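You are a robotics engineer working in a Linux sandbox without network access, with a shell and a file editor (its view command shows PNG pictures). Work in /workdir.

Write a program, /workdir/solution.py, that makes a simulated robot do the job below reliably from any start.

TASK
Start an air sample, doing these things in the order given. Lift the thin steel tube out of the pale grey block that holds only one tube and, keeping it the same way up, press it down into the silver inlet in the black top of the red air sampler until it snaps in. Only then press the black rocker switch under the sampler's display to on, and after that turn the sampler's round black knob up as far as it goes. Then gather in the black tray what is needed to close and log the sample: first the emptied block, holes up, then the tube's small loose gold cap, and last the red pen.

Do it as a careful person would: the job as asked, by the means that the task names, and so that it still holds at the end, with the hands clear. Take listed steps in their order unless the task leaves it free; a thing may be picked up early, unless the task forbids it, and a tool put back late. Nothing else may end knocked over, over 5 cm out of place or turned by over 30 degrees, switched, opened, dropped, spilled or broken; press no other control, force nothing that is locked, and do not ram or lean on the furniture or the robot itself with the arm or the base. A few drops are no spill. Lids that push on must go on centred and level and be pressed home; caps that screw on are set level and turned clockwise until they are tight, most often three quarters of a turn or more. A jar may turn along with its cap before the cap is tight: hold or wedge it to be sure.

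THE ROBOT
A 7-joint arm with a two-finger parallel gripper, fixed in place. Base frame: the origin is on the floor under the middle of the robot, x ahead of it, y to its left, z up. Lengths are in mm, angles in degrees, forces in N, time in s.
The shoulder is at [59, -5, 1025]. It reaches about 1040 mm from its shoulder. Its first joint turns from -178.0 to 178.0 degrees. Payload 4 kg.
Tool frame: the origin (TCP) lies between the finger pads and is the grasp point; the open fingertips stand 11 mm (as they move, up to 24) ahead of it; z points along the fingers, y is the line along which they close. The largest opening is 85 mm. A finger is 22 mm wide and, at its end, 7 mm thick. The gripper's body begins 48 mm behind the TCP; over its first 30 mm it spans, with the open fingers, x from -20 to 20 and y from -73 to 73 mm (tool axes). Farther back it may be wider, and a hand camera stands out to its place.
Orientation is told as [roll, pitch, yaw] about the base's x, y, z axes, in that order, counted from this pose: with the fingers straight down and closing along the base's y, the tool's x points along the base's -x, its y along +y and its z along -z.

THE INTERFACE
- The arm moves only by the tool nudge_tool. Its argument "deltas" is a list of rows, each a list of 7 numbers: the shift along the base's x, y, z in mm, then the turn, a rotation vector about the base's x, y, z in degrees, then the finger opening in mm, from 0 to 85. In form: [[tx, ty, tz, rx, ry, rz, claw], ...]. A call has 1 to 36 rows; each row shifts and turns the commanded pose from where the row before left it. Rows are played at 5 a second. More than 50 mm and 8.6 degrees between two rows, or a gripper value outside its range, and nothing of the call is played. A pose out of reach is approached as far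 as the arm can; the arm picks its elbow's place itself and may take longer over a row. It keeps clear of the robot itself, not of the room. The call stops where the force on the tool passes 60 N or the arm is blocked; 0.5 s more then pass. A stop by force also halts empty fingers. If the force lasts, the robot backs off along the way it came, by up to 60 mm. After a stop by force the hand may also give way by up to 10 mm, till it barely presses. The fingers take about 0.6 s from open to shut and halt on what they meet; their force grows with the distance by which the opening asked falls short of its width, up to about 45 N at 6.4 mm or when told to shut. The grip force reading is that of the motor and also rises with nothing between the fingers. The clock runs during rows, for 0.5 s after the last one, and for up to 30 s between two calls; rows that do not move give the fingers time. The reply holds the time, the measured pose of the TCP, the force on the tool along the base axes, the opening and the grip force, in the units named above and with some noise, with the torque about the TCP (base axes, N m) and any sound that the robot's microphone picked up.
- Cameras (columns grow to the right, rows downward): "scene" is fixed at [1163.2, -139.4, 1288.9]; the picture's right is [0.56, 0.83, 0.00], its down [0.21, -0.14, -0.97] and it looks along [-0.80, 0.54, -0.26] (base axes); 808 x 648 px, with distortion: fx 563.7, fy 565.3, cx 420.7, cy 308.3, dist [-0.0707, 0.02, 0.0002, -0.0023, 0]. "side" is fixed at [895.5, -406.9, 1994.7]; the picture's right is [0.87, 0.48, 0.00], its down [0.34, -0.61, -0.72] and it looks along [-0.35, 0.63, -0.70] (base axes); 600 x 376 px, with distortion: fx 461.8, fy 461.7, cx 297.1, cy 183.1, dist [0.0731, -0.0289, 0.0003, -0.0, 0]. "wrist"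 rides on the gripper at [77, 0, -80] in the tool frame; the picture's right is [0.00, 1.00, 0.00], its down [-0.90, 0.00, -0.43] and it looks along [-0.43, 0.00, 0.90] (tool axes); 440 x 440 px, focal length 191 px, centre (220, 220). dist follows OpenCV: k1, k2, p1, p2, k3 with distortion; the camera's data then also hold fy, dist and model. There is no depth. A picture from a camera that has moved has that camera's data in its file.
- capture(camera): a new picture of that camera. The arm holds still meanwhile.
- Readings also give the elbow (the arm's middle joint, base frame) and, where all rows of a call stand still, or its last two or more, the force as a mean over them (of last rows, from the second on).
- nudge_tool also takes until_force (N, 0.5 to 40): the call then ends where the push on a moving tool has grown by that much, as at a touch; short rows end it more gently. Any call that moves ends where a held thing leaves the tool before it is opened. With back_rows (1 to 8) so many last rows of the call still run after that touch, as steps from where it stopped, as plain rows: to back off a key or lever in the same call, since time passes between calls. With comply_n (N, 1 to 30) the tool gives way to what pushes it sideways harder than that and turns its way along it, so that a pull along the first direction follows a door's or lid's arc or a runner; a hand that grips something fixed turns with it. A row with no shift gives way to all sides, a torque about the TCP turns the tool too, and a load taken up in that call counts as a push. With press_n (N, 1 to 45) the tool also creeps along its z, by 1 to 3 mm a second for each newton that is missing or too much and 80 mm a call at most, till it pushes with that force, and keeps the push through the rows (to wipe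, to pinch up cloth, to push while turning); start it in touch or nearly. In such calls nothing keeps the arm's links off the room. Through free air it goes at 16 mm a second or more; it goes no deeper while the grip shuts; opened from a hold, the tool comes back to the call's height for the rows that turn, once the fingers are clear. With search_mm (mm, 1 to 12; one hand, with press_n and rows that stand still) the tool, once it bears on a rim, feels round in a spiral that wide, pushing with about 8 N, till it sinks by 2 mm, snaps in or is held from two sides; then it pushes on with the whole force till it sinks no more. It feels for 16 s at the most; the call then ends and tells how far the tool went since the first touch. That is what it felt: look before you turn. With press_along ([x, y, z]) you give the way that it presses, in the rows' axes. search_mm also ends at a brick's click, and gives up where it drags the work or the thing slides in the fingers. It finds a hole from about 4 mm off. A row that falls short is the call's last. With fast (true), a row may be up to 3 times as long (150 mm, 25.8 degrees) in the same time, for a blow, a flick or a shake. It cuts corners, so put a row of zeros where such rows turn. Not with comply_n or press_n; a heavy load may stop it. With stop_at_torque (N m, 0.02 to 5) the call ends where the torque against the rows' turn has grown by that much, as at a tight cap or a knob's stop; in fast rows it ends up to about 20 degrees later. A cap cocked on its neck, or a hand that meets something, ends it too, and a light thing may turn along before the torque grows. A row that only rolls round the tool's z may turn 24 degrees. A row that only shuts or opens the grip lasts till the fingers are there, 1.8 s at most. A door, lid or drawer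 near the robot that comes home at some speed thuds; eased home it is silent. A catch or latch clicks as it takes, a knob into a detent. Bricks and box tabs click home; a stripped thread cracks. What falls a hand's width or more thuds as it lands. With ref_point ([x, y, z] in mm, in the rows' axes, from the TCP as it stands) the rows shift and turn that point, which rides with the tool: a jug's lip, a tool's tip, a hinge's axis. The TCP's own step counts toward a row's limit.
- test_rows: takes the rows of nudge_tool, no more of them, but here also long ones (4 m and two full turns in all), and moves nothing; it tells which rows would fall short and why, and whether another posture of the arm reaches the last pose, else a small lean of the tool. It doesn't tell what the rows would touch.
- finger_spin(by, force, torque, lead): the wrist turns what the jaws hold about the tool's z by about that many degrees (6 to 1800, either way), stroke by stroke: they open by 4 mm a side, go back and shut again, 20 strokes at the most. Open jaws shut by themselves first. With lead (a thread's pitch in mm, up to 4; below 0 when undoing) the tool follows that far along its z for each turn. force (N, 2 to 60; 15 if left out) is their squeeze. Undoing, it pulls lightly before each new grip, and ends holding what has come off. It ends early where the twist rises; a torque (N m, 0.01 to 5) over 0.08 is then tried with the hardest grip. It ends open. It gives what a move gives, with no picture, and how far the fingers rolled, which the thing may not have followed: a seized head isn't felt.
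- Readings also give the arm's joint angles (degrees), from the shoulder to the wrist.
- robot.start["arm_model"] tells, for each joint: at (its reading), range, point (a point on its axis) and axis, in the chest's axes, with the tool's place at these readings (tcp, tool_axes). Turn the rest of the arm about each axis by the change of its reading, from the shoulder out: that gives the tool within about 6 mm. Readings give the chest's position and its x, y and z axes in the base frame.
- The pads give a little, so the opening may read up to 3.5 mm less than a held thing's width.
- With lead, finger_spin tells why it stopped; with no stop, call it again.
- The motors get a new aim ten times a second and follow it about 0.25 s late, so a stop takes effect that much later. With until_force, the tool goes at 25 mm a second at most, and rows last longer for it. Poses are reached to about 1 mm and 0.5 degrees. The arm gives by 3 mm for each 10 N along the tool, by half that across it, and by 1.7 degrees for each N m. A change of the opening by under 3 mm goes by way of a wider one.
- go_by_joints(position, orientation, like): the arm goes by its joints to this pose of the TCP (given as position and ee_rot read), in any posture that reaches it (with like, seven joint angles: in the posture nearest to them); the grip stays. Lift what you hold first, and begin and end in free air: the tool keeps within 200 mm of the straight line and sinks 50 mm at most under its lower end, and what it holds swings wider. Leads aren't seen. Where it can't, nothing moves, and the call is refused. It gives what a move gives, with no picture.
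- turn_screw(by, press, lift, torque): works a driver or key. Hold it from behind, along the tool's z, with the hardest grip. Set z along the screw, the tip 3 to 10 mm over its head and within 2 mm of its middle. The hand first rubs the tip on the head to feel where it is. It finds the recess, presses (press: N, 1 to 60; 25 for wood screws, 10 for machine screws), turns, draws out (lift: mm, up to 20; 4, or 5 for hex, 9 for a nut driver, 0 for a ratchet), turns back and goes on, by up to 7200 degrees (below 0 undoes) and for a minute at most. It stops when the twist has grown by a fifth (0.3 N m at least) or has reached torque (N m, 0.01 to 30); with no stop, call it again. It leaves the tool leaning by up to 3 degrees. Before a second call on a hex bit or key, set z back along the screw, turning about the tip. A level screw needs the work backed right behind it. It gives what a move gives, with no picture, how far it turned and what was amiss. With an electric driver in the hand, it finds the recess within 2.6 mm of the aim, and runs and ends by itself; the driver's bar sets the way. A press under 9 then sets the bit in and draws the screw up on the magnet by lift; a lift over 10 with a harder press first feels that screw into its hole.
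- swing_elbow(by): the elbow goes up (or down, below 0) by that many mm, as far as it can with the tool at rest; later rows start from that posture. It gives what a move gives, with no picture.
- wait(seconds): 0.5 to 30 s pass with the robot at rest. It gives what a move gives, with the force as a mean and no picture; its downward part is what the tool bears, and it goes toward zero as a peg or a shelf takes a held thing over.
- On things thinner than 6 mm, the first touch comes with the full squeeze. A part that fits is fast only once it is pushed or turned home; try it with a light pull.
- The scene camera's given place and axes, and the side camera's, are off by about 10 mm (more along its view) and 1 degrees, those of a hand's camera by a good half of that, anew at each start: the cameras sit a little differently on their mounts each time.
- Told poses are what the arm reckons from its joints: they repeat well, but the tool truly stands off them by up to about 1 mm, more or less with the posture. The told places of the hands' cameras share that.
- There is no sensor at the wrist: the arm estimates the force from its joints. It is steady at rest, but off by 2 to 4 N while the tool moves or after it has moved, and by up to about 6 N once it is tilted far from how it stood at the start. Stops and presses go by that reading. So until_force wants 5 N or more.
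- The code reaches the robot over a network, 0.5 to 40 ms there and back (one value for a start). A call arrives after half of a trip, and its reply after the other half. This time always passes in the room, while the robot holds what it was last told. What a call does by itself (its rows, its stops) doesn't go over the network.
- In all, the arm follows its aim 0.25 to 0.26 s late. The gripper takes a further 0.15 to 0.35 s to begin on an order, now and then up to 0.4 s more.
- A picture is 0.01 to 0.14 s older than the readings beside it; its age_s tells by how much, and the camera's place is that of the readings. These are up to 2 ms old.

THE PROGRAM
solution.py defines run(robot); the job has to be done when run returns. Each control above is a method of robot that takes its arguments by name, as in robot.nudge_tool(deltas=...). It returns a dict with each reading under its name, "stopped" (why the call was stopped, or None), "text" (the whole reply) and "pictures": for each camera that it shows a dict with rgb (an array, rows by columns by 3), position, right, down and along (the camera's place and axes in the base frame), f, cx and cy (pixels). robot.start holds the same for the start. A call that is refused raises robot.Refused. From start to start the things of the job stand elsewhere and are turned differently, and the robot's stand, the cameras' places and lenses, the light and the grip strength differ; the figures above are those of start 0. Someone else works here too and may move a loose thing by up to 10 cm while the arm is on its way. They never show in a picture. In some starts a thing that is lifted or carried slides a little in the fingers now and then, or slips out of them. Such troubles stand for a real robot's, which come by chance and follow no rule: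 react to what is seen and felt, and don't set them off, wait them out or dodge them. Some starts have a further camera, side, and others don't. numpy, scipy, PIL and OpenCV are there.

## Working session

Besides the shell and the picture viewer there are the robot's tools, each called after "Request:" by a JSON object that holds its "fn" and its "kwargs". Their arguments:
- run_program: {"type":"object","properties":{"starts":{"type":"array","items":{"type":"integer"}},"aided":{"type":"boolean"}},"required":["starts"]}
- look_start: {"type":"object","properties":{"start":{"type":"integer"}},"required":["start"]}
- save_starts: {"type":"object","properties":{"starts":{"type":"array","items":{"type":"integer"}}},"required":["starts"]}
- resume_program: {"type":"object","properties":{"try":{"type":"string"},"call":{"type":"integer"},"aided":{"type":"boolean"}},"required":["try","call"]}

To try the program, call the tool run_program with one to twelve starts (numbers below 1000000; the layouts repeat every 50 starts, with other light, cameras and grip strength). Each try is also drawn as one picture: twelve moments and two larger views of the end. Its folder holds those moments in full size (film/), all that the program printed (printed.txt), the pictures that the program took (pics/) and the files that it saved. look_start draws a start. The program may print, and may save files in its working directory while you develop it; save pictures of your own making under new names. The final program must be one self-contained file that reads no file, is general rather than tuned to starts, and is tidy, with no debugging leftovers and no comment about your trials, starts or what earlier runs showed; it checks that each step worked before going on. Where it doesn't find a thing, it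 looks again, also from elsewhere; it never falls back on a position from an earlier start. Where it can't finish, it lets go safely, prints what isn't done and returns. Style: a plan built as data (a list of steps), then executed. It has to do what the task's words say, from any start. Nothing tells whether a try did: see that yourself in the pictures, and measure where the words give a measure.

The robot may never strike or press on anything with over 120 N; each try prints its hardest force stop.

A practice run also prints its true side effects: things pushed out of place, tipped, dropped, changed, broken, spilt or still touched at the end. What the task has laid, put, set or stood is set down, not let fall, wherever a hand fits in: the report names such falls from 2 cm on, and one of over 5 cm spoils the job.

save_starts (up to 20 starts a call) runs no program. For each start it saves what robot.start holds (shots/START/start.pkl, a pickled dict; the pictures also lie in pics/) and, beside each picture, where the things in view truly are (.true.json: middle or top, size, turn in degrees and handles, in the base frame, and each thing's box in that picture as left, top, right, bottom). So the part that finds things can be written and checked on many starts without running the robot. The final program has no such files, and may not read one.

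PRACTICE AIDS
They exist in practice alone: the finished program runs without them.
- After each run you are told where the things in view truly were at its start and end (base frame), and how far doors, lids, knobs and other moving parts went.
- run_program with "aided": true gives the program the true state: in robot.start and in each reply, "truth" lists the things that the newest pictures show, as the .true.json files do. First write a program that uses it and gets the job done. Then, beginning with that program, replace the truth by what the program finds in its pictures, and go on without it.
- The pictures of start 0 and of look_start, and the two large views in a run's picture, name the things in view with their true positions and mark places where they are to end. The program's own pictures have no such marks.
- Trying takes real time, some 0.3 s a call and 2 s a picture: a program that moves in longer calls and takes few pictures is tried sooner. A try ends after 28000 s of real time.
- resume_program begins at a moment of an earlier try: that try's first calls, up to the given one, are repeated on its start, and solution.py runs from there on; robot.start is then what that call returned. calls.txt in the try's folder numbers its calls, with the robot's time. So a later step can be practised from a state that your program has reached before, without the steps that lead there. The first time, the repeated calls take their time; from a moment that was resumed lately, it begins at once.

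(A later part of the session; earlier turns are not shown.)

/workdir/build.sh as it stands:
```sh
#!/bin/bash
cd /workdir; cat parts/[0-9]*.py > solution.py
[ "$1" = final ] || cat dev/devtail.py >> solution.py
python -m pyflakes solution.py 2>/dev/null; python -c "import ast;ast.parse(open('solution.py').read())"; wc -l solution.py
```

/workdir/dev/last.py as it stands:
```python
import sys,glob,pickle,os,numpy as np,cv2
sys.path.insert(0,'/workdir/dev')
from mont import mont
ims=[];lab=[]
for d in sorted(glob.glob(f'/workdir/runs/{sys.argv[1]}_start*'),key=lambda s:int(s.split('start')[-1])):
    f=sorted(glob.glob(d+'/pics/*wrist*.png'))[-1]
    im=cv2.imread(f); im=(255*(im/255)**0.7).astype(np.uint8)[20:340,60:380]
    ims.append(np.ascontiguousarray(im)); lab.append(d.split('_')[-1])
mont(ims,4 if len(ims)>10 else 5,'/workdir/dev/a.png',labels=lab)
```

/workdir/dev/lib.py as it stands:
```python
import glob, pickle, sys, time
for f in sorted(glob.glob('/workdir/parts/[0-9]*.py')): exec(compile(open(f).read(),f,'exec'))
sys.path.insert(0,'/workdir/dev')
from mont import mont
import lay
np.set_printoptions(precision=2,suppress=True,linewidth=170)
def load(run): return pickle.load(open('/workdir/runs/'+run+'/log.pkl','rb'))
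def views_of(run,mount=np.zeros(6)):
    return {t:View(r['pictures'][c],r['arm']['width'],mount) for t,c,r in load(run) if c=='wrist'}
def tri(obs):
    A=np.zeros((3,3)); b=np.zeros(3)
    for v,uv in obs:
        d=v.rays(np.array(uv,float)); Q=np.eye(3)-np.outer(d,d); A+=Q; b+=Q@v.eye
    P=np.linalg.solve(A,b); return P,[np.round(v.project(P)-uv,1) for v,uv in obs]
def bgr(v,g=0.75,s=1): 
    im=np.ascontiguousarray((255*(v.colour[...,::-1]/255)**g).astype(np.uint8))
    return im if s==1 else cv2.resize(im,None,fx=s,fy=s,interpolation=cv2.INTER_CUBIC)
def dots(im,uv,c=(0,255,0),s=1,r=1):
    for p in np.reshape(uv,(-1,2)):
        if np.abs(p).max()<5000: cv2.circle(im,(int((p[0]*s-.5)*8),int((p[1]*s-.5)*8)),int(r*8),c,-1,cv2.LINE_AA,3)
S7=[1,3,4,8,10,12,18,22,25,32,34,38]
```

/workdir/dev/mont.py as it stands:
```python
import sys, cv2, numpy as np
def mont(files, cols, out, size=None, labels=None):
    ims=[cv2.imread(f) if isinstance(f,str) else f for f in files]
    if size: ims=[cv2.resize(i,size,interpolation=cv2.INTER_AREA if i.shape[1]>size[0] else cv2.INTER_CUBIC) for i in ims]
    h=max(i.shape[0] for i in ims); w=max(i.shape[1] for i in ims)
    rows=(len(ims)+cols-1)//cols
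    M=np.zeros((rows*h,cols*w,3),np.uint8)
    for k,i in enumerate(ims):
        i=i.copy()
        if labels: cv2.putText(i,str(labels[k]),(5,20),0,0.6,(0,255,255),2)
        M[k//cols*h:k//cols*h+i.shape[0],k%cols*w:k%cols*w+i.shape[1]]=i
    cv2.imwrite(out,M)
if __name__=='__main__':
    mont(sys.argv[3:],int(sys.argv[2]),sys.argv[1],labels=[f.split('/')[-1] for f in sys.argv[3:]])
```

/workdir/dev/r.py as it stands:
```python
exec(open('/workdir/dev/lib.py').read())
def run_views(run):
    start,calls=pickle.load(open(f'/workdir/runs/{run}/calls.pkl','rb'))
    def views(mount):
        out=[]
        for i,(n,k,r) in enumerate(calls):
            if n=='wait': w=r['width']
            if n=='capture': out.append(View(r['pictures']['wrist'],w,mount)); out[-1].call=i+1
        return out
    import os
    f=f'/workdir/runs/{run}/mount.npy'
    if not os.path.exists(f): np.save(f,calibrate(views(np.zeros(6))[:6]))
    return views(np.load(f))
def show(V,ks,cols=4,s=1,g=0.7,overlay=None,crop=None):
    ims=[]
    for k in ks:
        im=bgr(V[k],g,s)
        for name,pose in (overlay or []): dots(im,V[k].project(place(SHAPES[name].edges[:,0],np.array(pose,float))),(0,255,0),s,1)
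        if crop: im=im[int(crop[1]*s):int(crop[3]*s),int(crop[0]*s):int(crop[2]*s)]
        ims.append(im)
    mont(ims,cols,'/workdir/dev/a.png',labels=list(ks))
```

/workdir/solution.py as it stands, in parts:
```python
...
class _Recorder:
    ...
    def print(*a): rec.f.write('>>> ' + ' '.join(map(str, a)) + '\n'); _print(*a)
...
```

```bash
cd /workdir; grep -v go_by runs/049_start271/trace.txt | sed -n '/== press the tube/,/== press the switch/p' | cut -c1-210; python dev/last.py 049
```

```text
== press the tube into the inlet
96 picture 10
102 picture 11
112 nudge 2 t=221.6 p=[-1.6, 569.3, 953.5] F=[1.0, -0.3, -0.3] T=[0.03, 0.08, 0.2] w=40.4 q=[59, 50, -54, 136, -17, -69, 42]  
-- tube_way (70, 0, 0, 0.5, 0)
114 picture 12
115 nudge 22 t=227.7 p=[-15.1, 670.7, 922.4] F=[-0.3, -2.8, 0.1] T=[0.04, 0.32, 0.04] w=40.4 q=[64, 58, -50, 118, -15, -59, 46]  
116 nudge 2 t=229.2 p=[-15.0, 670.7, 923.5] F=[0.5, -2.3, 0.1] T=[0.02, 0.27, 0.13] w=6.0 q=[64, 58, -50, 118, -15, -59, 46]  
117 nudge 5 t=230.8 p=[-14.9, 671.0, 969.1] F=[0.2, -0.6, 0.5] T=[-0.19, 0.06, 0.09] w=6.0 q=[62, 51, -52, 117, -20, -53, 48]  
118 nudge 22 t=235.1 p=[274.3, 635.9, 1304.8] F=[3.5, -2.0, -0.4] T=[-0.04, 0.25, 0.49] w=0.0 q=[44, 15, -47, 84, -110, -32, 115] ['heard: thud'] stopped in row 20: the held thing left the tool; the commanded p
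>>> press the tube into the inlet: stopped in row 20: the held thing left the tool; the commanded pose is now the measured one
119 nudge 2 t=236.1 p=[270.9, 637.7, 1303.7] F=[0.4, -2.5, 2.2] T=[-0.19, 0.13, 0.39] w=0.0 q=[44, 15, -47, 84, -110, -32, 115]  
120 nudge 2 t=237.4 p=[270.9, 637.7, 1303.7] F=[0.3, -2.3, 2.1] T=[-0.17, 0.08, 0.33] w=13.9 q=[44, 15, -47, 84, -110, -32, 115]  
125 picture 13
131 picture 14
133 nudge 10 t=258.6 p=[287.3, 507.0, 1040.2] F=[1.7, -1.7, -0.4] T=[0.08, 0.48, 0.3] w=13.9 q=[7, 38, -76, 96, 32, 42, 9]  
135 picture 15
140 picture 16
142 nudge 13 t=273.8 p=[151.9, 658.6, 978.2] F=[0.1, -3.0, -0.8] T=[0.3, 0.12, -0.07] w=13.9 q=[60, 50, -38, 54, 16, 71, 41]  
143 nudge 2 t=275.1 p=[151.7, 658.6, 977.9] F=[-0.1, -1.6, -0.5] T=[0.02, 0.11, -0.08] w=30.0 q=[60, 50, -38, 54, 16, 70, 41]  
-- gather_way ('lying tube', Grip(side=0, tilt=18, lean=0, skew=0, spot=8, opening=30), (0, 0, 0), 0, 70, 44)
145 picture 17
146 nudge 21 t=281.0 p=[130.4, 681.8, 877.5] F=[-0.6, -2.4, 1.0] T=[0.2, -0.29, 0.02] w=30.0 q=[63, 56, -36, 59, 19, 59, 39]  
147 nudge 2 t=282.4 p=[130.8, 681.9, 878.2] F=[0.5, -1.0, 2.4] T=[0.05, -0.02, 0.14] w=12.0 q=[63, 56, -36, 59, 19, 59, 39]  
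148 nudge 7 t=284.1 p=[130.9, 681.6, 878.2] F=[0.6, -1.1, 1.0] T=[-0.03, 0.12, 0.13] w=12.0 q=[63, 56, -36, 59, 19, 59, 39]  stopped in row 6: the force on the tool changed by as much as was asked; the commande
149 nudge 2 t=285.4 p=[130.9, 681.5, 878.2] F=[0.6, -1.4, -0.6] T=[0.1, 0.15, 0.05] w=6.5 q=[63, 56, -36, 59, 19, 59, 39]  
150 nudge 3 t=286.5 p=[131.7, 683.2, 907.1] F=[0.6, -1.1, -2.2] T=[0.03, 0.15, 0.07] w=6.5 q=[63, 55, -36, 56, 18, 62, 40]  
151 nudge 28 t=292.7 p=[640.6, 138.1, 953.0] F=[0.7, -2.0, 0.5] T=[0.15, 0.06, 0.19] w=6.5 q=[-2, 34, -18, 82, 2, 49, 27]  
152 nudge 10 t=295.2 p=[640.2, 138.3, 906.7] F=[0.1, -1.8, -0.5] T=[0.27, 0.06, 0.1] w=6.5 q=[-2, 37, -17, 86, 3, 42, 27]  
153 nudge 18 t=298.4 p=[639.8, 138.4, 882.1] F=[-1.5, -2.3, 0.9] T=[0.21, -0.04, 0.12] w=6.5 q=[-1, 39, -17, 88, 3, 38, 27]  stopped in row 13: the force on the tool changed by as much as was asked; the command
154 nudge 2 t=299.8 p=[639.8, 138.4, 882.0] F=[-1.1, -1.7, 0.4] T=[0.09, -0.09, 0.01] w=20.8 q=[-1, 39, -17, 88, 3, 38, 27]  
155 nudge 8 t=301.9 p=[614.0, 116.3, 987.4] F=[0.6, -1.2, -1.3] T=[-0.02, 0.05, 0.16] w=20.8 q=[-5, 29, -19, 84, 0, 53, 28]  
157 picture 18
159 nudge 16 t=306.8 p=[392.2, 540.5, 1261.0] F=[-0.4, -0.8, 0.5] T=[0.02, 0.07, 0.17] w=20.8 q=[12, 22, -46, 71, -19, 48, 43]  
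161 picture 19
168 picture 20
173 nudge 2 t=329.8 p=[659.7, 155.0, 986.2] F=[-1.0, -0.5, 0.7] T=[-0.15, -0.28, 0.09] w=25.9 q=[9, 53, -22, 36, 19, 97, 18]  
-- lying_tube_way (86, 0, 0.6, 0)
175 picture 21
176 nudge 22 t=335.9 p=[653.1, 148.1, 880.3] F=[0.3, -0.5, 0.6] T=[-0.03, 0.12, -0.15] w=25.9 q=[7, 55, -21, 53, 19, 80, 14]  
177 nudge 2 t=337.2 p=[653.5, 148.6, 880.6] F=[0.6, -0.5, 2.5] T=[-0.08, -0.03, -0.14] w=12.0 q=[7, 55, -21, 53, 19, 80, 14]  
178 nudge 7 t=338.9 p=[653.3, 148.3, 880.6] F=[-0.5, -0.8, 2.1] T=[-0.06, -0.05, -0.01] w=12.0 q=[7, 55, -21, 53, 19, 80, 14]  stopped in row 6: the force on the tool changed by as much as was asked; the comman
179 nudge 2 t=340.2 p=[653.2, 148.3, 880.7] F=[-0.3, -0.4, 1.9] T=[-0.02, 0.02, 0.05] w=6.5 q=[7, 55, -21, 53, 19, 80, 14]  
180 nudge 8 t=342.3 p=[652.5, 149.4, 952.2] F=[-1.1, -2.3, 0.1] T=[0.35, -0.23, -0.1] w=6.5 q=[8, 52, -21, 46, 18, 90, 16]  
181 nudge 29 t=348.7 p=[385.5, 611.5, 1298.9] F=[0.0, -0.9, 1.1] T=[0.0, 0.07, 0.32] w=6.5 q=[11, 37, -85, 97, -49, -40, 81]  
182 nudge 2 t=349.6 p=[386.2, 611.2, 1293.4] F=[1.1, 0.2, 0.4] T=[-0.15, 0.1, 0.33] w=6.5 q=[11, 37, -85, 98, -47, -40, 80]  
183 nudge 30 t=354.9 p=[386.5, 612.1, 1264.3] F=[1.4, 1.2, 3.7] T=[-0.31, 0.3, 0.42] w=6.5 q=[12, 41, -85, 102, -41, -44, 76] ['heard: snap'] stopped in row 24: the force on the tool changed by as much as was a
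184 nudge 2 t=356.2 p=[386.3, 610.8, 1264.0] F=[1.8, -1.7, 1.5] T=[-0.17, 0.11, 0.47] w=20.8 q=[12, 41, -85, 102, -41, -44, 76]  
185 nudge 8 t=358.3 p=[334.1, 512.5, 1288.1] F=[0.6, -0.9, 1.5] T=[-0.24, 0.22, 0.43] w=20.8 q=[-12, 31, -104, 116, -48, -42, 72]  
187 picture 22
   tray=[639.3, 136.3, 852.0, 38.8, 0.0, 0.0] cap=[225.8, 479.0, 852.0, 33.3, 0.0, 0.0] pen=[313.8, 257.1, 852.0, 20.2, 0.0, 0.0] sampler=[396.9, 629.9, 852.0, 50.6, -0.0, 0.0] block=[26.0, 687.6, 852.0, 197.0,
== press the switch to on
```

View /workdir/dev/a.png

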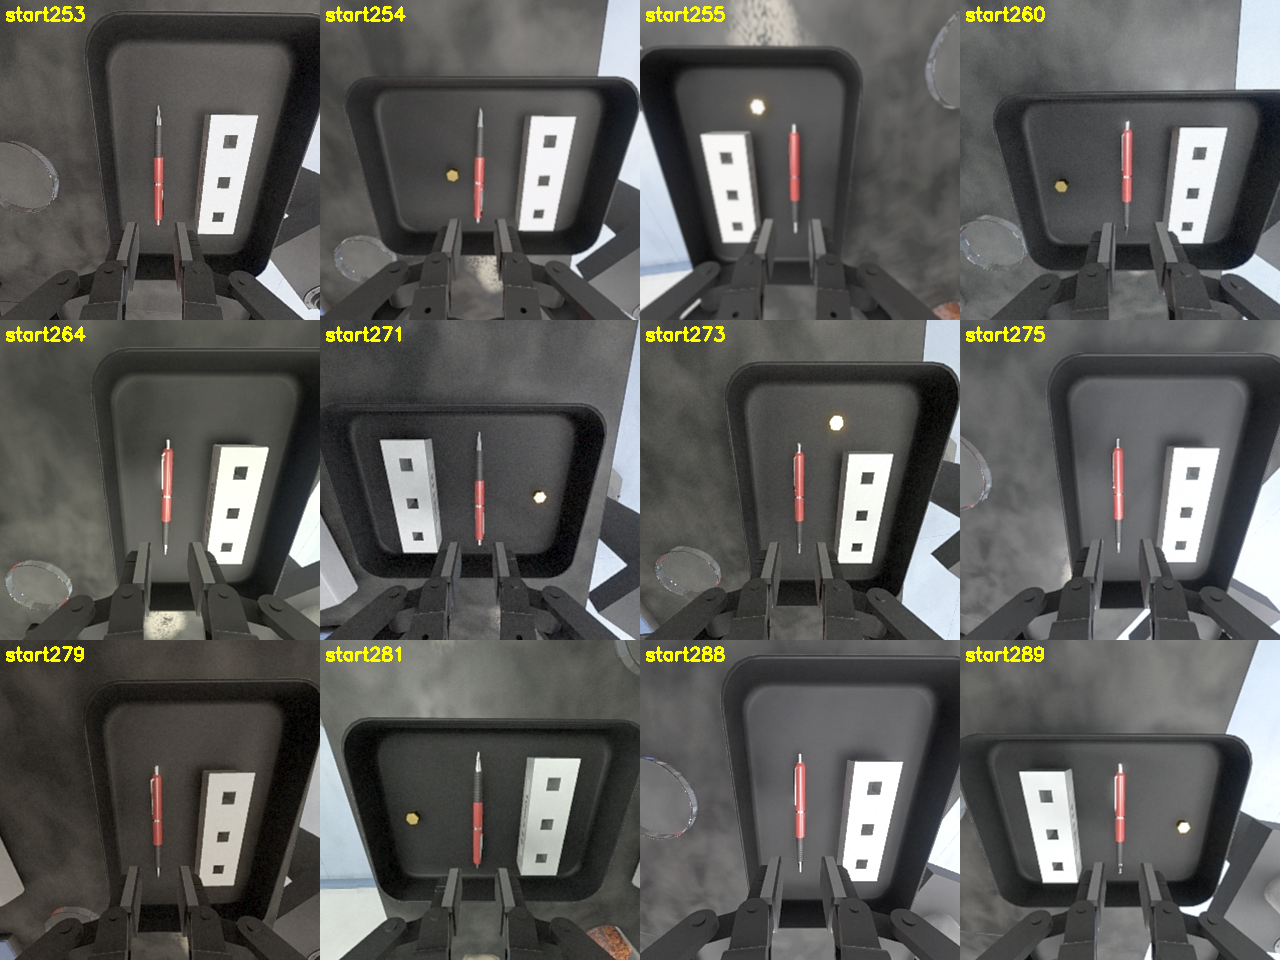

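```bash
cd /workdir; cat > dev/t94.py <<'E'
exec(open('/workdir/dev/r.py').read())
V=run_views('049_start253'); n=len(V); show(V,range(n-4,n),cols=4)
E
python dev/t94.py; cp -r parts dev/parts_v49; ./build.sh final; awk 'length>140' solution.py | wc -l; grep -n -i -E "open\(|pickle|debug|trial|start [0-9]|truth|TODO" solution.py; tail -30 solution.py
```

```text
1756 solution.py
0
1540:    def would_open(self, name, pose, way_of, choices):
1550:            return self.would_open(name, pose, lying_tube_way, LYING_TUBE_CHOICES)
1570:            return self.would_open(upturned, pose, flip_way, FLIP_CHOICES)
1592:        return all(self.would_open("sampler", swung(self.things["sampler"], swing), *need) for need in needs)
    Step("make sure that the tube has stayed seated", Job.keep_tube_seated),
    Step("take the hand clear", Job.withdraw),
]


def perform(job, step):
    """Do a step, letting go and starting it anew after any trouble. Tell whether it got done."""
    for _ in range(ATTEMPTS):
        try:
            job.settle_doubts()
            step.action(job, *step.arguments)
            return True
        except (Trouble, job.robot.Refused) as trouble:
            print(f"{step.title}: {trouble}")
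        for _ in range(3):
            try:
                job.let_go()
                break
            except (Trouble, job.robot.Refused) as trouble:
                print(f"letting go: {trouble}")
    return False


def run(robot):
    job = Job(robot)
    for number, step in enumerate(PLAN):
        if not perform(job, step):
            print("Not done: " + "; ".join(left.title for left in PLAN[number:]))
            return
    print("The job is done.")
```

View /workdir/dev/a.png

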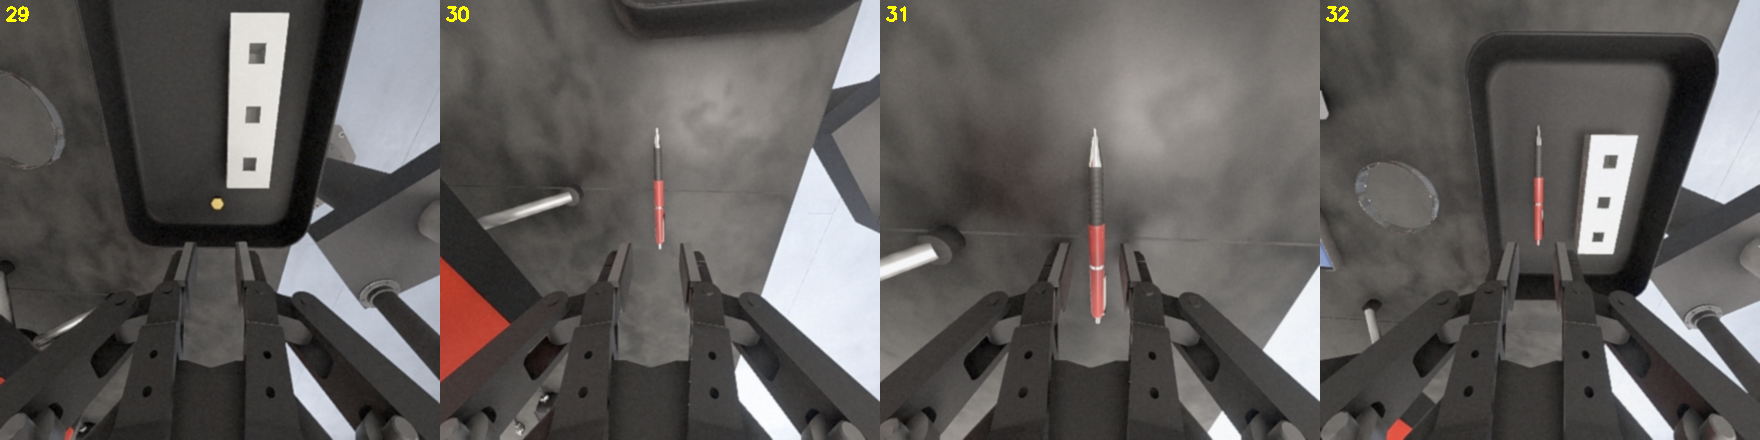

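```bash
cd /workdir; cat parts/40_room* parts/50_arm*
```

```text
# ---------------------------------------------------------------- keeping clear

SHOULDER = np.array([60.0, 0.0, 1025.0])
UPPER_ARM, FOREARM, HAND = 420.8, 314.3, 309.4
LEGS, FOOT_RADIUS = (80, 200, 320), 90.0

# part: (the thing it belongs to, upright prisms as (x, y, half x, half y, corner radius, bottom, top) in its frame)
SOLIDS = {
    "stand": ("robot", [(60, 0, 60, 60, 60, 700, 1075), (-58, 160, 30, 30, 30, 700, 1500), (-13, 177, 55, 95, 20, 1495, 1570)]),
    "body": ("sampler", [(0, 0, 99.2, 70.5, 24, 98, SAMPLER_HEIGHT)]),
    "knob": ("sampler", [(40, -78, 17, 9, 0, 157, 191)]),
    "rocker": ("sampler", [(-50, -76, 12, 8, 0, 154, 194)]),
    "legs": ("sampler", [(*heading(leg)[:2] * radius, 12, 12, 12, 82 - radius, 106 - radius) for leg in LEGS for radius in (90, 68, 46)]),
    "seated tube": ("sampler", [(0, 0, 6, 6, 6, SAMPLER_HEIGHT, INLET[2] + TUBE_LENGTH)]),
    "tube": ("block", [(HOLES[0], 0, 6, 6, 6, 6, 101)]),
    "standing tube": ("standing tube", [(0, 0, 6, 6, 6, 0, 95)]),
    "lying tube": ("lying tube", [(0, 0, 48, 5, 0, 0, 10)]),
    "block": ("block", [(0, 0, 65, 21, 0, 0, 30)]),
    "tipped block": ("tipped block", [(0, 0, 65, 15, 0, 0, 42)]),
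    "upturned block": ("upturned block", [(0, 0, 65, 21, 0, 0, 30)]),
    "cap": ("cap", [(0, 0, 6.5, 6.5, 6.5, 0, 12)]),
    "pen": ("pen", [(21.6, 0, 71, 6, 0, 0, 10)]),
    "tray": ("tray", [(0, side * 90, 128, 3, 0, 0, 50) for side in (-1, 1)] + [(side * 125, 0, 3, 93, 0, 0, 50) for side in (-1, 1)]),
}
# Above each height over the bench, how far from the robot the room is taken to be free; the last three hold only
# once the sampler has been found.
HEADROOM = [(0, 470), (380, 790), (0, 630), (70, 680), (110, 745)]
# How far to each side of the line from the robot to a thing the bench is taken to be free of other tall things.
ELBOW_ROOM = {"sampler": 300, "tray": 190, "cap": 160, "pen": 160, **dict.fromkeys(BLOCKS, 260), **dict.fromkeys(STRAY_TUBES, 200)}

# A piece of a planned path: tool poses, the fingers' opening, the least clearance, the parts that may be
# touched, and points (tool frame) of what is held.
Stretch = namedtuple("Stretch", "poses opening margin touching load", defaults=(2.0, (), ()))
TRANSIT = 18.0


def box_points(box, spacing):
    """Points along the twelve edges of a box."""
    lines = [np.linspace(low, high, int(abs(high - low) / spacing) + 2) for low, high in np.transpose(box)]
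    points = np.array(list(itertools.product(*lines)))
    return points[(np.isclose(points, box[0]) | np.isclose(points, box[1])).sum(1) >= 2]


def box_of(name):
    x, y, half_x, half_y, _, bottom, top = SOLIDS[name][1][0]
    return np.array([[x - half_x, y - half_y, bottom], [x + half_x, y + half_y, top]])


@functools.lru_cache(maxsize=None)
def hand_spheres(opening):
    """Spheres (x, y, z, radius) in the tool frame that stand for the hand, from the fingertips to the wrist."""
    faces = [face for part in finger_parts(opening)[:4] for face in (*part, part.mean(0))]
    fingers = [[*point, 0] for face in faces for point in outline(face, 10, 0)[:, 0]]
    fittings = [[[-53, -16, -126], [-30, 16, -88]], [[62, -15, -122], [97, 15, -78]], [[30, -45, -170], [78, 45, -142]]]
    camera = [[*point, 3] for box in fittings for point in box_points(box, 22)]
    return np.unique(fingers + camera + [[0, 0, z, 42] for z in range(-105, -290, -23)] + [[0, 0, -HAND, 64]], axis=0)


def elbow_place(wrist, swivel):
    """Where the elbow is for a place of the wrist, swung by an angle from its highest place."""
    distance = np.linalg.norm(wrist - SHOULDER, axis=-1, keepdims=True)
    out = (wrist - SHOULDER) / distance
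    along = (UPPER_ARM ** 2 - FOREARM ** 2 + distance ** 2) / (2 * distance)
    up = unit(Z - out * out[..., 2:])
    aside = up * np.cos(np.radians(swivel)) + np.cross(out, up) * np.sin(np.radians(swivel))
    return SHOULDER + out * along + aside * np.sqrt(np.maximum(UPPER_ARM ** 2 - along ** 2, 1))


def ease(tool):
    """How far within the arm's reach tool poses are: 0 at the limit, 1 with room to spare."""
    wrist = tool.backed(HAND).at
    distance = np.linalg.norm(wrist - SHOULDER, axis=-1)
    straight = np.max([np.sum(unit(wrist - elbow_place(wrist, swivel)) * tool.axes[..., 2], -1) for swivel in (-35, 0, 35)], 0)
    bend = np.degrees(np.arccos(np.clip(straight, -1, 1)))
    return np.minimum(np.min([(726 - distance) / 80, (distance - 255) / 60, (113 - bend) / 25], 0), 1)


class Room:
    """The poses of the things as last seen and before they were moved, the parts known to be absent, and the free space."""

    def __init__(self, things=(), homes=(), absent=()):
        self.things, self.homes, self.absent = dict(things, robot=posed(0 * Z)), dict(homes), set(absent)

    def having(self, name, pose):
        """The room as it would be with a thing at another pose."""
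        return Room({**self.things, name: pose}, self.homes, self.absent)

    def free_space(self, points):
        """How deep points lie in the space near the robot, on the way to a thing of the job or high above the bench."""
        xs, ys, heights = np.moveaxis(points - at_height(SHOULDER, BENCH), -1, 0)
        radii = np.hypot(xs, ys)
        depths = [np.minimum(heights - height, radius - radii) for height, radius in HEADROOM[:5 if "sampler" in self.things else 2]]
        for name, pose in [(name, poses[name]) for poses in (self.things, self.homes) for name in poses.keys() & ELBOW_ROOM]:
            line = flat(pose[:3] - SHOULDER)
            along = unit(line)
            reached = np.clip(xs * along[0] + ys * along[1], 0, line @ along - ELBOW_ROOM[name] / 5)
            depths.append(ELBOW_ROOM[name] - np.hypot(xs - reached * along[0], ys - reached * along[1]))
        return np.minimum(np.max(depths, 0), heights)

    def clearance(self, points, radii, touching=()):
        """The least gap between spheres and the room, for each set of them."""
        gaps = self.free_space(points)
        for part, (owner, prisms) in SOLIDS.items():
            if owner not in self.things or part in touching or part in self.absent:
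                continue
            inside = local(points, self.things[owner])
            reach = max(np.hypot(x, y) + np.hypot(half_x, half_y) for x, y, half_x, half_y, *_ in prisms) + 30 + radii
            near = (np.hypot(inside[..., 0], inside[..., 1]) < reach) & (inside[..., 2] < max(p[-1] for p in prisms) + 30 + radii)
            xs, ys, zs = inside[near].T
            for x, y, half_x, half_y, corner, bottom, top in prisms:
                dx, dy = np.abs(xs - x) - half_x + corner, np.abs(ys - y) - half_y + corner
                level = np.hypot(np.maximum(dx, 0), np.maximum(dy, 0)) + np.minimum(np.maximum(dx, dy), 0) - corner
                upright = np.maximum(bottom - zs, zs - top)
                gap = np.hypot(np.maximum(level, 0), np.maximum(upright, 0)) + np.minimum(np.maximum(level, upright), 0)
                gaps[near] = np.minimum(gaps[near], gap)
        return (gaps - radii).min(-1)

    def hand_gaps(self, tool, stretch):
        spheres = hand_spheres(round(stretch.opening))
        if len(stretch.load):
            spheres = np.vstack([spheres, np.column_stack([stretch.load, np.zeros(len(stretch.load))])])
        return self.clearance(tool.carries(spheres[:, :3]), spheres[:, 3], stretch.touching)

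    def admits(self, start, stretches):
        """A quick test of a path with the hand alone."""
        paths = []
        for stretch in stretches:
            paths.append(glide([start, *stretch.poses], 20, 8))
            start = stretch.poses[-1]
        return (all(ease(path).min() > 0 for path in paths)
                and all(roomy(self.hand_gaps(path, stretch), stretch.margin) for path, stretch in zip(paths, stretches)))


def roomy(gaps, margin):
    """Whether a path keeps its margin; it may begin and end closer to things, if it gets clear of them."""
    ramp = 1.5 * np.arange(len(gaps)) - 1
    wanted = np.min([np.full(len(gaps), margin), gaps[0] + ramp, max(gaps[-1], min(margin, 6) + 1) + ramp[::-1]], 0)
    return bool(np.all(gaps >= wanted))


# ---------------------------------------------------------------- the arm

class Chain:
    """The arm's kinematics, to rehearse moves before they are made."""

    def __init__(self, start):
        model, chest = start["arm_model"], np.array(start["chest position"])
        self.rest, self.limits = np.array(model["at"]), np.array(model["range"]) + [3, -3]
        self.pivots, self.hinges = np.array(model["point"]) + chest, unit(model["axis"])
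        self.tool = Tool(np.array(model["tcp"]) + chest, Rotation.from_matrix(np.transpose(model["tool_axes"])).as_matrix())
        self.cross = np.cross(np.eye(3), self.hinges[:, None])

    def forward(self, joints):
        """The tool's pose, and the joints' pivots and hinges, for one posture or a stack of them."""
        angles = np.radians(joints - self.rest)[..., None, None]
        steps = np.eye(3) + np.sin(angles) * self.cross + (1 - np.cos(angles)) * (self.cross @ self.cross)
        links = np.diff(np.vstack([self.pivots, self.tool.at]), axis=0)
        turned = np.stack(list(itertools.accumulate(np.moveaxis(steps, -3, 0), np.matmul)), -3)
        spans = (turned @ links[..., None])[..., 0]
        ends = self.pivots[0] + np.cumsum(spans, -2)
        return Tool(ends[..., -1, :], turned[..., -1, :, :] @ self.tool.axes), ends - spans, (turned @ self.hinges[..., None])[..., 0]

    def follow(self, joints, path, rounds=2):
        """The postures along a stack of tool poses, with the least joint motion, or None where the arm can't follow."""
        postures = []
        for at, axes in zip(*path):
            before = joints
            for _ in range(rounds):
                tool, pivots, hinges = self.forward(joints)
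                error = np.r_[(at - tool.at) / 1000, np.cross(tool.axes.T, axes.T).sum(0) / 2]
                jacobian = np.hstack([np.cross(hinges, tool.at - pivots) / 1000, hinges])
                joints = joints + np.degrees(jacobian @ np.linalg.solve(jacobian.T @ jacobian + 1e-5 * np.eye(6), error))
            beyond = np.maximum(self.limits[:, 0] - joints, joints - self.limits[:, 1])
            nearing = np.abs(joints - self.limits.mean(1)) > np.abs(before - self.limits.mean(1)) + 0.5
            if np.abs(error).max() > 0.004 or np.abs(joints - before).max() > 15 or np.any((beyond > 3) | (beyond > 0) & nearing):
                return None
            postures.append(joints)
        return np.array(postures)

    def postures(self, tool):
        """Postures that put the tool at a pose, those with a high elbow first."""
        def variants(axes):
            first, middle, last = Rotation.from_matrix(axes).as_euler("ZYZ", degrees=True)
            return wrap(np.array([[first, middle, last], [first + 180, -middle, last + 180]]))

        wrist = tool.backed(HAND).at
        for swivel in (0, 20, -20, 40, -40):
            elbow = elbow_place(wrist, swivel)
            upper, fore = unit(elbow - SHOULDER), unit(wrist - elbow)
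            hinge = unit(np.cross(upper, fore))
            shoulder = min(variants(np.column_stack([np.cross(hinge, upper), hinge, upper])), key=lambda angles: abs(angles[2]))
            wrists = variants(np.array([np.cross(hinge, fore), hinge, fore]) @ tool.axes @ turn(Z, 180))
            for angles in sorted(wrists, key=lambda angles: abs(angles[0]) + abs(angles[2])):
                guess = np.r_[shoulder * [1, 1, -1], np.degrees(np.arccos(upper @ fore)), angles * [-1, 1, -1]]
                found = self.follow(guess, Tool(tool.at[None], tool.axes[None]), 4)
                if found is not None and self.allows(found[0]):
                    yield found[0]

    def allows(self, joints):
        return np.all((joints > self.limits[:, 0]) & (joints < self.limits[:, 1]))

    def gaps(self, room, postures, stretch):
        """The clearance of the hand and of the links in each posture."""
        tool, pivots, _ = self.forward(postures)
        shares = np.linspace(0.45, 2, 12)[:, None]
        shoulder, elbow, wrist = (pivots[:, None, joint] for joint in (1, 3, 5))
        links = shoulder + np.minimum(shares, 1) * (elbow - shoulder) + np.maximum(shares - 1, 0) * (wrist - elbow)
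        return np.minimum(room.hand_gaps(tool, stretch), room.clearance(links, 55.0))

    def rehearse(self, room, joints, stretches):
        """The posture at the end of a path, or None if the arm can't follow it or comes too close to something."""
        for stretch in stretches:
            postures = self.follow(joints, glide([self.forward(joints)[0], *stretch.poses], 14, 4))
            if postures is None or not roomy(self.gaps(room, postures, stretch), stretch.margin):
                return None
            joints = postures[-1]
        return joints

    def route(self, room, start, goal, opening, random):
        """Postures through which the joints can go straight from one posture to another, or None."""
        stretch = Stretch((), opening)

        def clear(a, b):
            return roomy(self.gaps(room, np.linspace(a, b, int(np.abs((b - a) * [3, 3, 2, 2, 1, 1, 0.5]).max() / 4) + 2), stretch), TRANSIT)

        if clear(start, goal):
            return [goal]
        trees = [[[start]], [[goal]]]
        for side in [0, 1] * 70:
            branch = trees[side][random.integers(len(trees[side])) * random.integers(2)]
            upright = [0, -18 * np.sign(branch[-1][1]), 0, -5, 0, 0, 0]
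            via = branch[-1] + random.normal(upright, [12, 12, 8, 15, 15, 20, 10])
            if not (self.allows(via) and self.gaps(room, via[None], stretch)[0] > TRANSIT and clear(branch[-1], via)):
                continue
            trees[side].append(branch + [via])
            for other in trees[1 - side][:-4:-1]:
                if clear(via, other[-1]):
                    whole = branch + [via] + other[::-1]
                    return (whole[::-1] if side else whole)[1:]
        return None


class Arm:
    """The robot's arm, with the pose that it was last told and its last readings."""

    def __init__(self, robot, room):
        self.robot, self.room, self.chain = robot, room, Chain(robot.start)
        self.random = np.random.default_rng(0)
        self.opening, self.sounds = 85.0, []
        self.note(robot.start)
        self.told = self.tool

    def note(self, reply):
        self.tool = Tool(np.array(reply["position"], float),
                         Rotation.from_euler("xyz", reply["ee_rot"], degrees=True).as_matrix() @ FINGERS_DOWN)
        self.joints, self.width, self.stopped = np.array(reply["joint angles"], float), reply["width"], reply["stopped"]
        for line in reply["text"].splitlines():
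            if line.startswith("heard"):
                self.sounds += re.findall("snap|pop|click", line)

    def rows(self, poses, step, angle):
        path = glide([self.told, *poses], step, angle)
        shifts, spins = np.diff(path.at, axis=0), twist(path.axes[:-1], path.axes[1:])
        return np.column_stack([shifts, spins, np.full(len(shifts), self.opening)]).tolist()

    def move(self, *poses, step=35, angle=7, **limits):
        """Move through poses. With a limit on force, tell whether something held the hand up."""
        rows = self.rows(poses, step, angle)
        for first in range(0, len(rows), 36):
            self.note(self.robot.nudge_tool(deltas=rows[first:first + 36], **limits))
            if self.stopped:
                break
        short = np.linalg.norm(self.tool.at - poses[-1].at) > 12 or np.linalg.norm(twist(self.tool.axes, poses[-1].axes)) > 6
        self.told = self.tool if self.stopped or short else poses[-1]
        if limits and ("as was asked" in self.stopped if self.stopped else short):
            return True
        if self.stopped or short:
            raise Trouble(self.stopped or "the arm fell short of its goal")
        return False

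    def grip(self, opening):
        """Open or shut the fingers, and return the width at which they halt."""
        self.opening = float(opening)
        self.note(self.robot.nudge_tool(deltas=[[0, 0, 0, 0, 0, 0, self.opening]] * 2))
        if self.stopped:
            self.told = self.tool
        return self.width

    def can(self, stretches, joints=None):
        return self.chain.rehearse(self.room, self.joints if joints is None else joints, stretches) is not None

    def in_reach(self, poses):
        rows = self.rows(poses, 1000, 60)
        return len(rows) > 36 or "fall short" not in self.robot.test_rows(deltas=rows)["text"]

    def swing(self, route):
        """Go by the joints through postures, in pieces so short that the way between them is known."""
        for goal in route:
            pieces = int(np.abs(goal - self.joints)[:6].max() / 30) + 1
            for joints in np.linspace(self.joints, goal, pieces + 1)[1:]:
                tool = self.chain.forward(joints)[0]
                angles = Rotation.from_matrix(tool.axes @ FINGERS_DOWN).as_euler("xyz", degrees=True)
                try:
                    self.note(self.robot.go_by_joints(position=tool.at.tolist(), orientation=angles.tolist(), like=joints.tolist()))
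                except self.robot.Refused:
                    return False
                self.told = self.tool if self.stopped else tool
                if self.stopped:
                    raise Trouble(self.stopped)
                if np.abs(self.joints - joints).max() > 20:
                    return False
        return True

    def postures_for(self, room, start, stretches):
        """Postures with the tool at a pose, from which the arm can follow a path."""
        there = Stretch((), stretches[0].opening if stretches else self.opening)
        if room.admits(start, stretches) and room.hand_gaps(start, there) > 8:
            for joints in self.chain.postures(start):
                if self.chain.gaps(room, joints[None], there)[0] > 8 and self.chain.rehearse(room, joints, stretches) is not None:
                    yield joints

    def go(self, start, stretches=()):
        """Take the empty hand to a pose, in a posture from which it can follow a path. Tell whether it got there."""
        transit = Stretch([start], self.opening, TRANSIT)
        if self.room.admits(start, stretches) and self.can([transit, *stretches]) and self.in_reach([start]):
            self.move(start)
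            if self.can(stretches):
                return True
        for joints in itertools.islice(self.postures_for(self.room, start, stretches), 3):
            route = self.chain.route(self.room, self.joints, joints, self.opening, self.random)
            if route and self.swing(route) and self.can(stretches):
                return True
        return False
```

```bash
cd /workdir; sed -i 's/would_open/would_reach/g' parts/70_job.py; ./build.sh final; awk 'length>140' solution.py | wc -l; grep -c "would_reach" solution.py; python -c "import solution; print(len(solution.PLAN))"; rm -rf __pycache__ dev/parts_v49; cp -r parts dev/parts_v49; cp solution.py dev/solution_final_v49.py
```

```text
1756 solution.py
0
4
12
```

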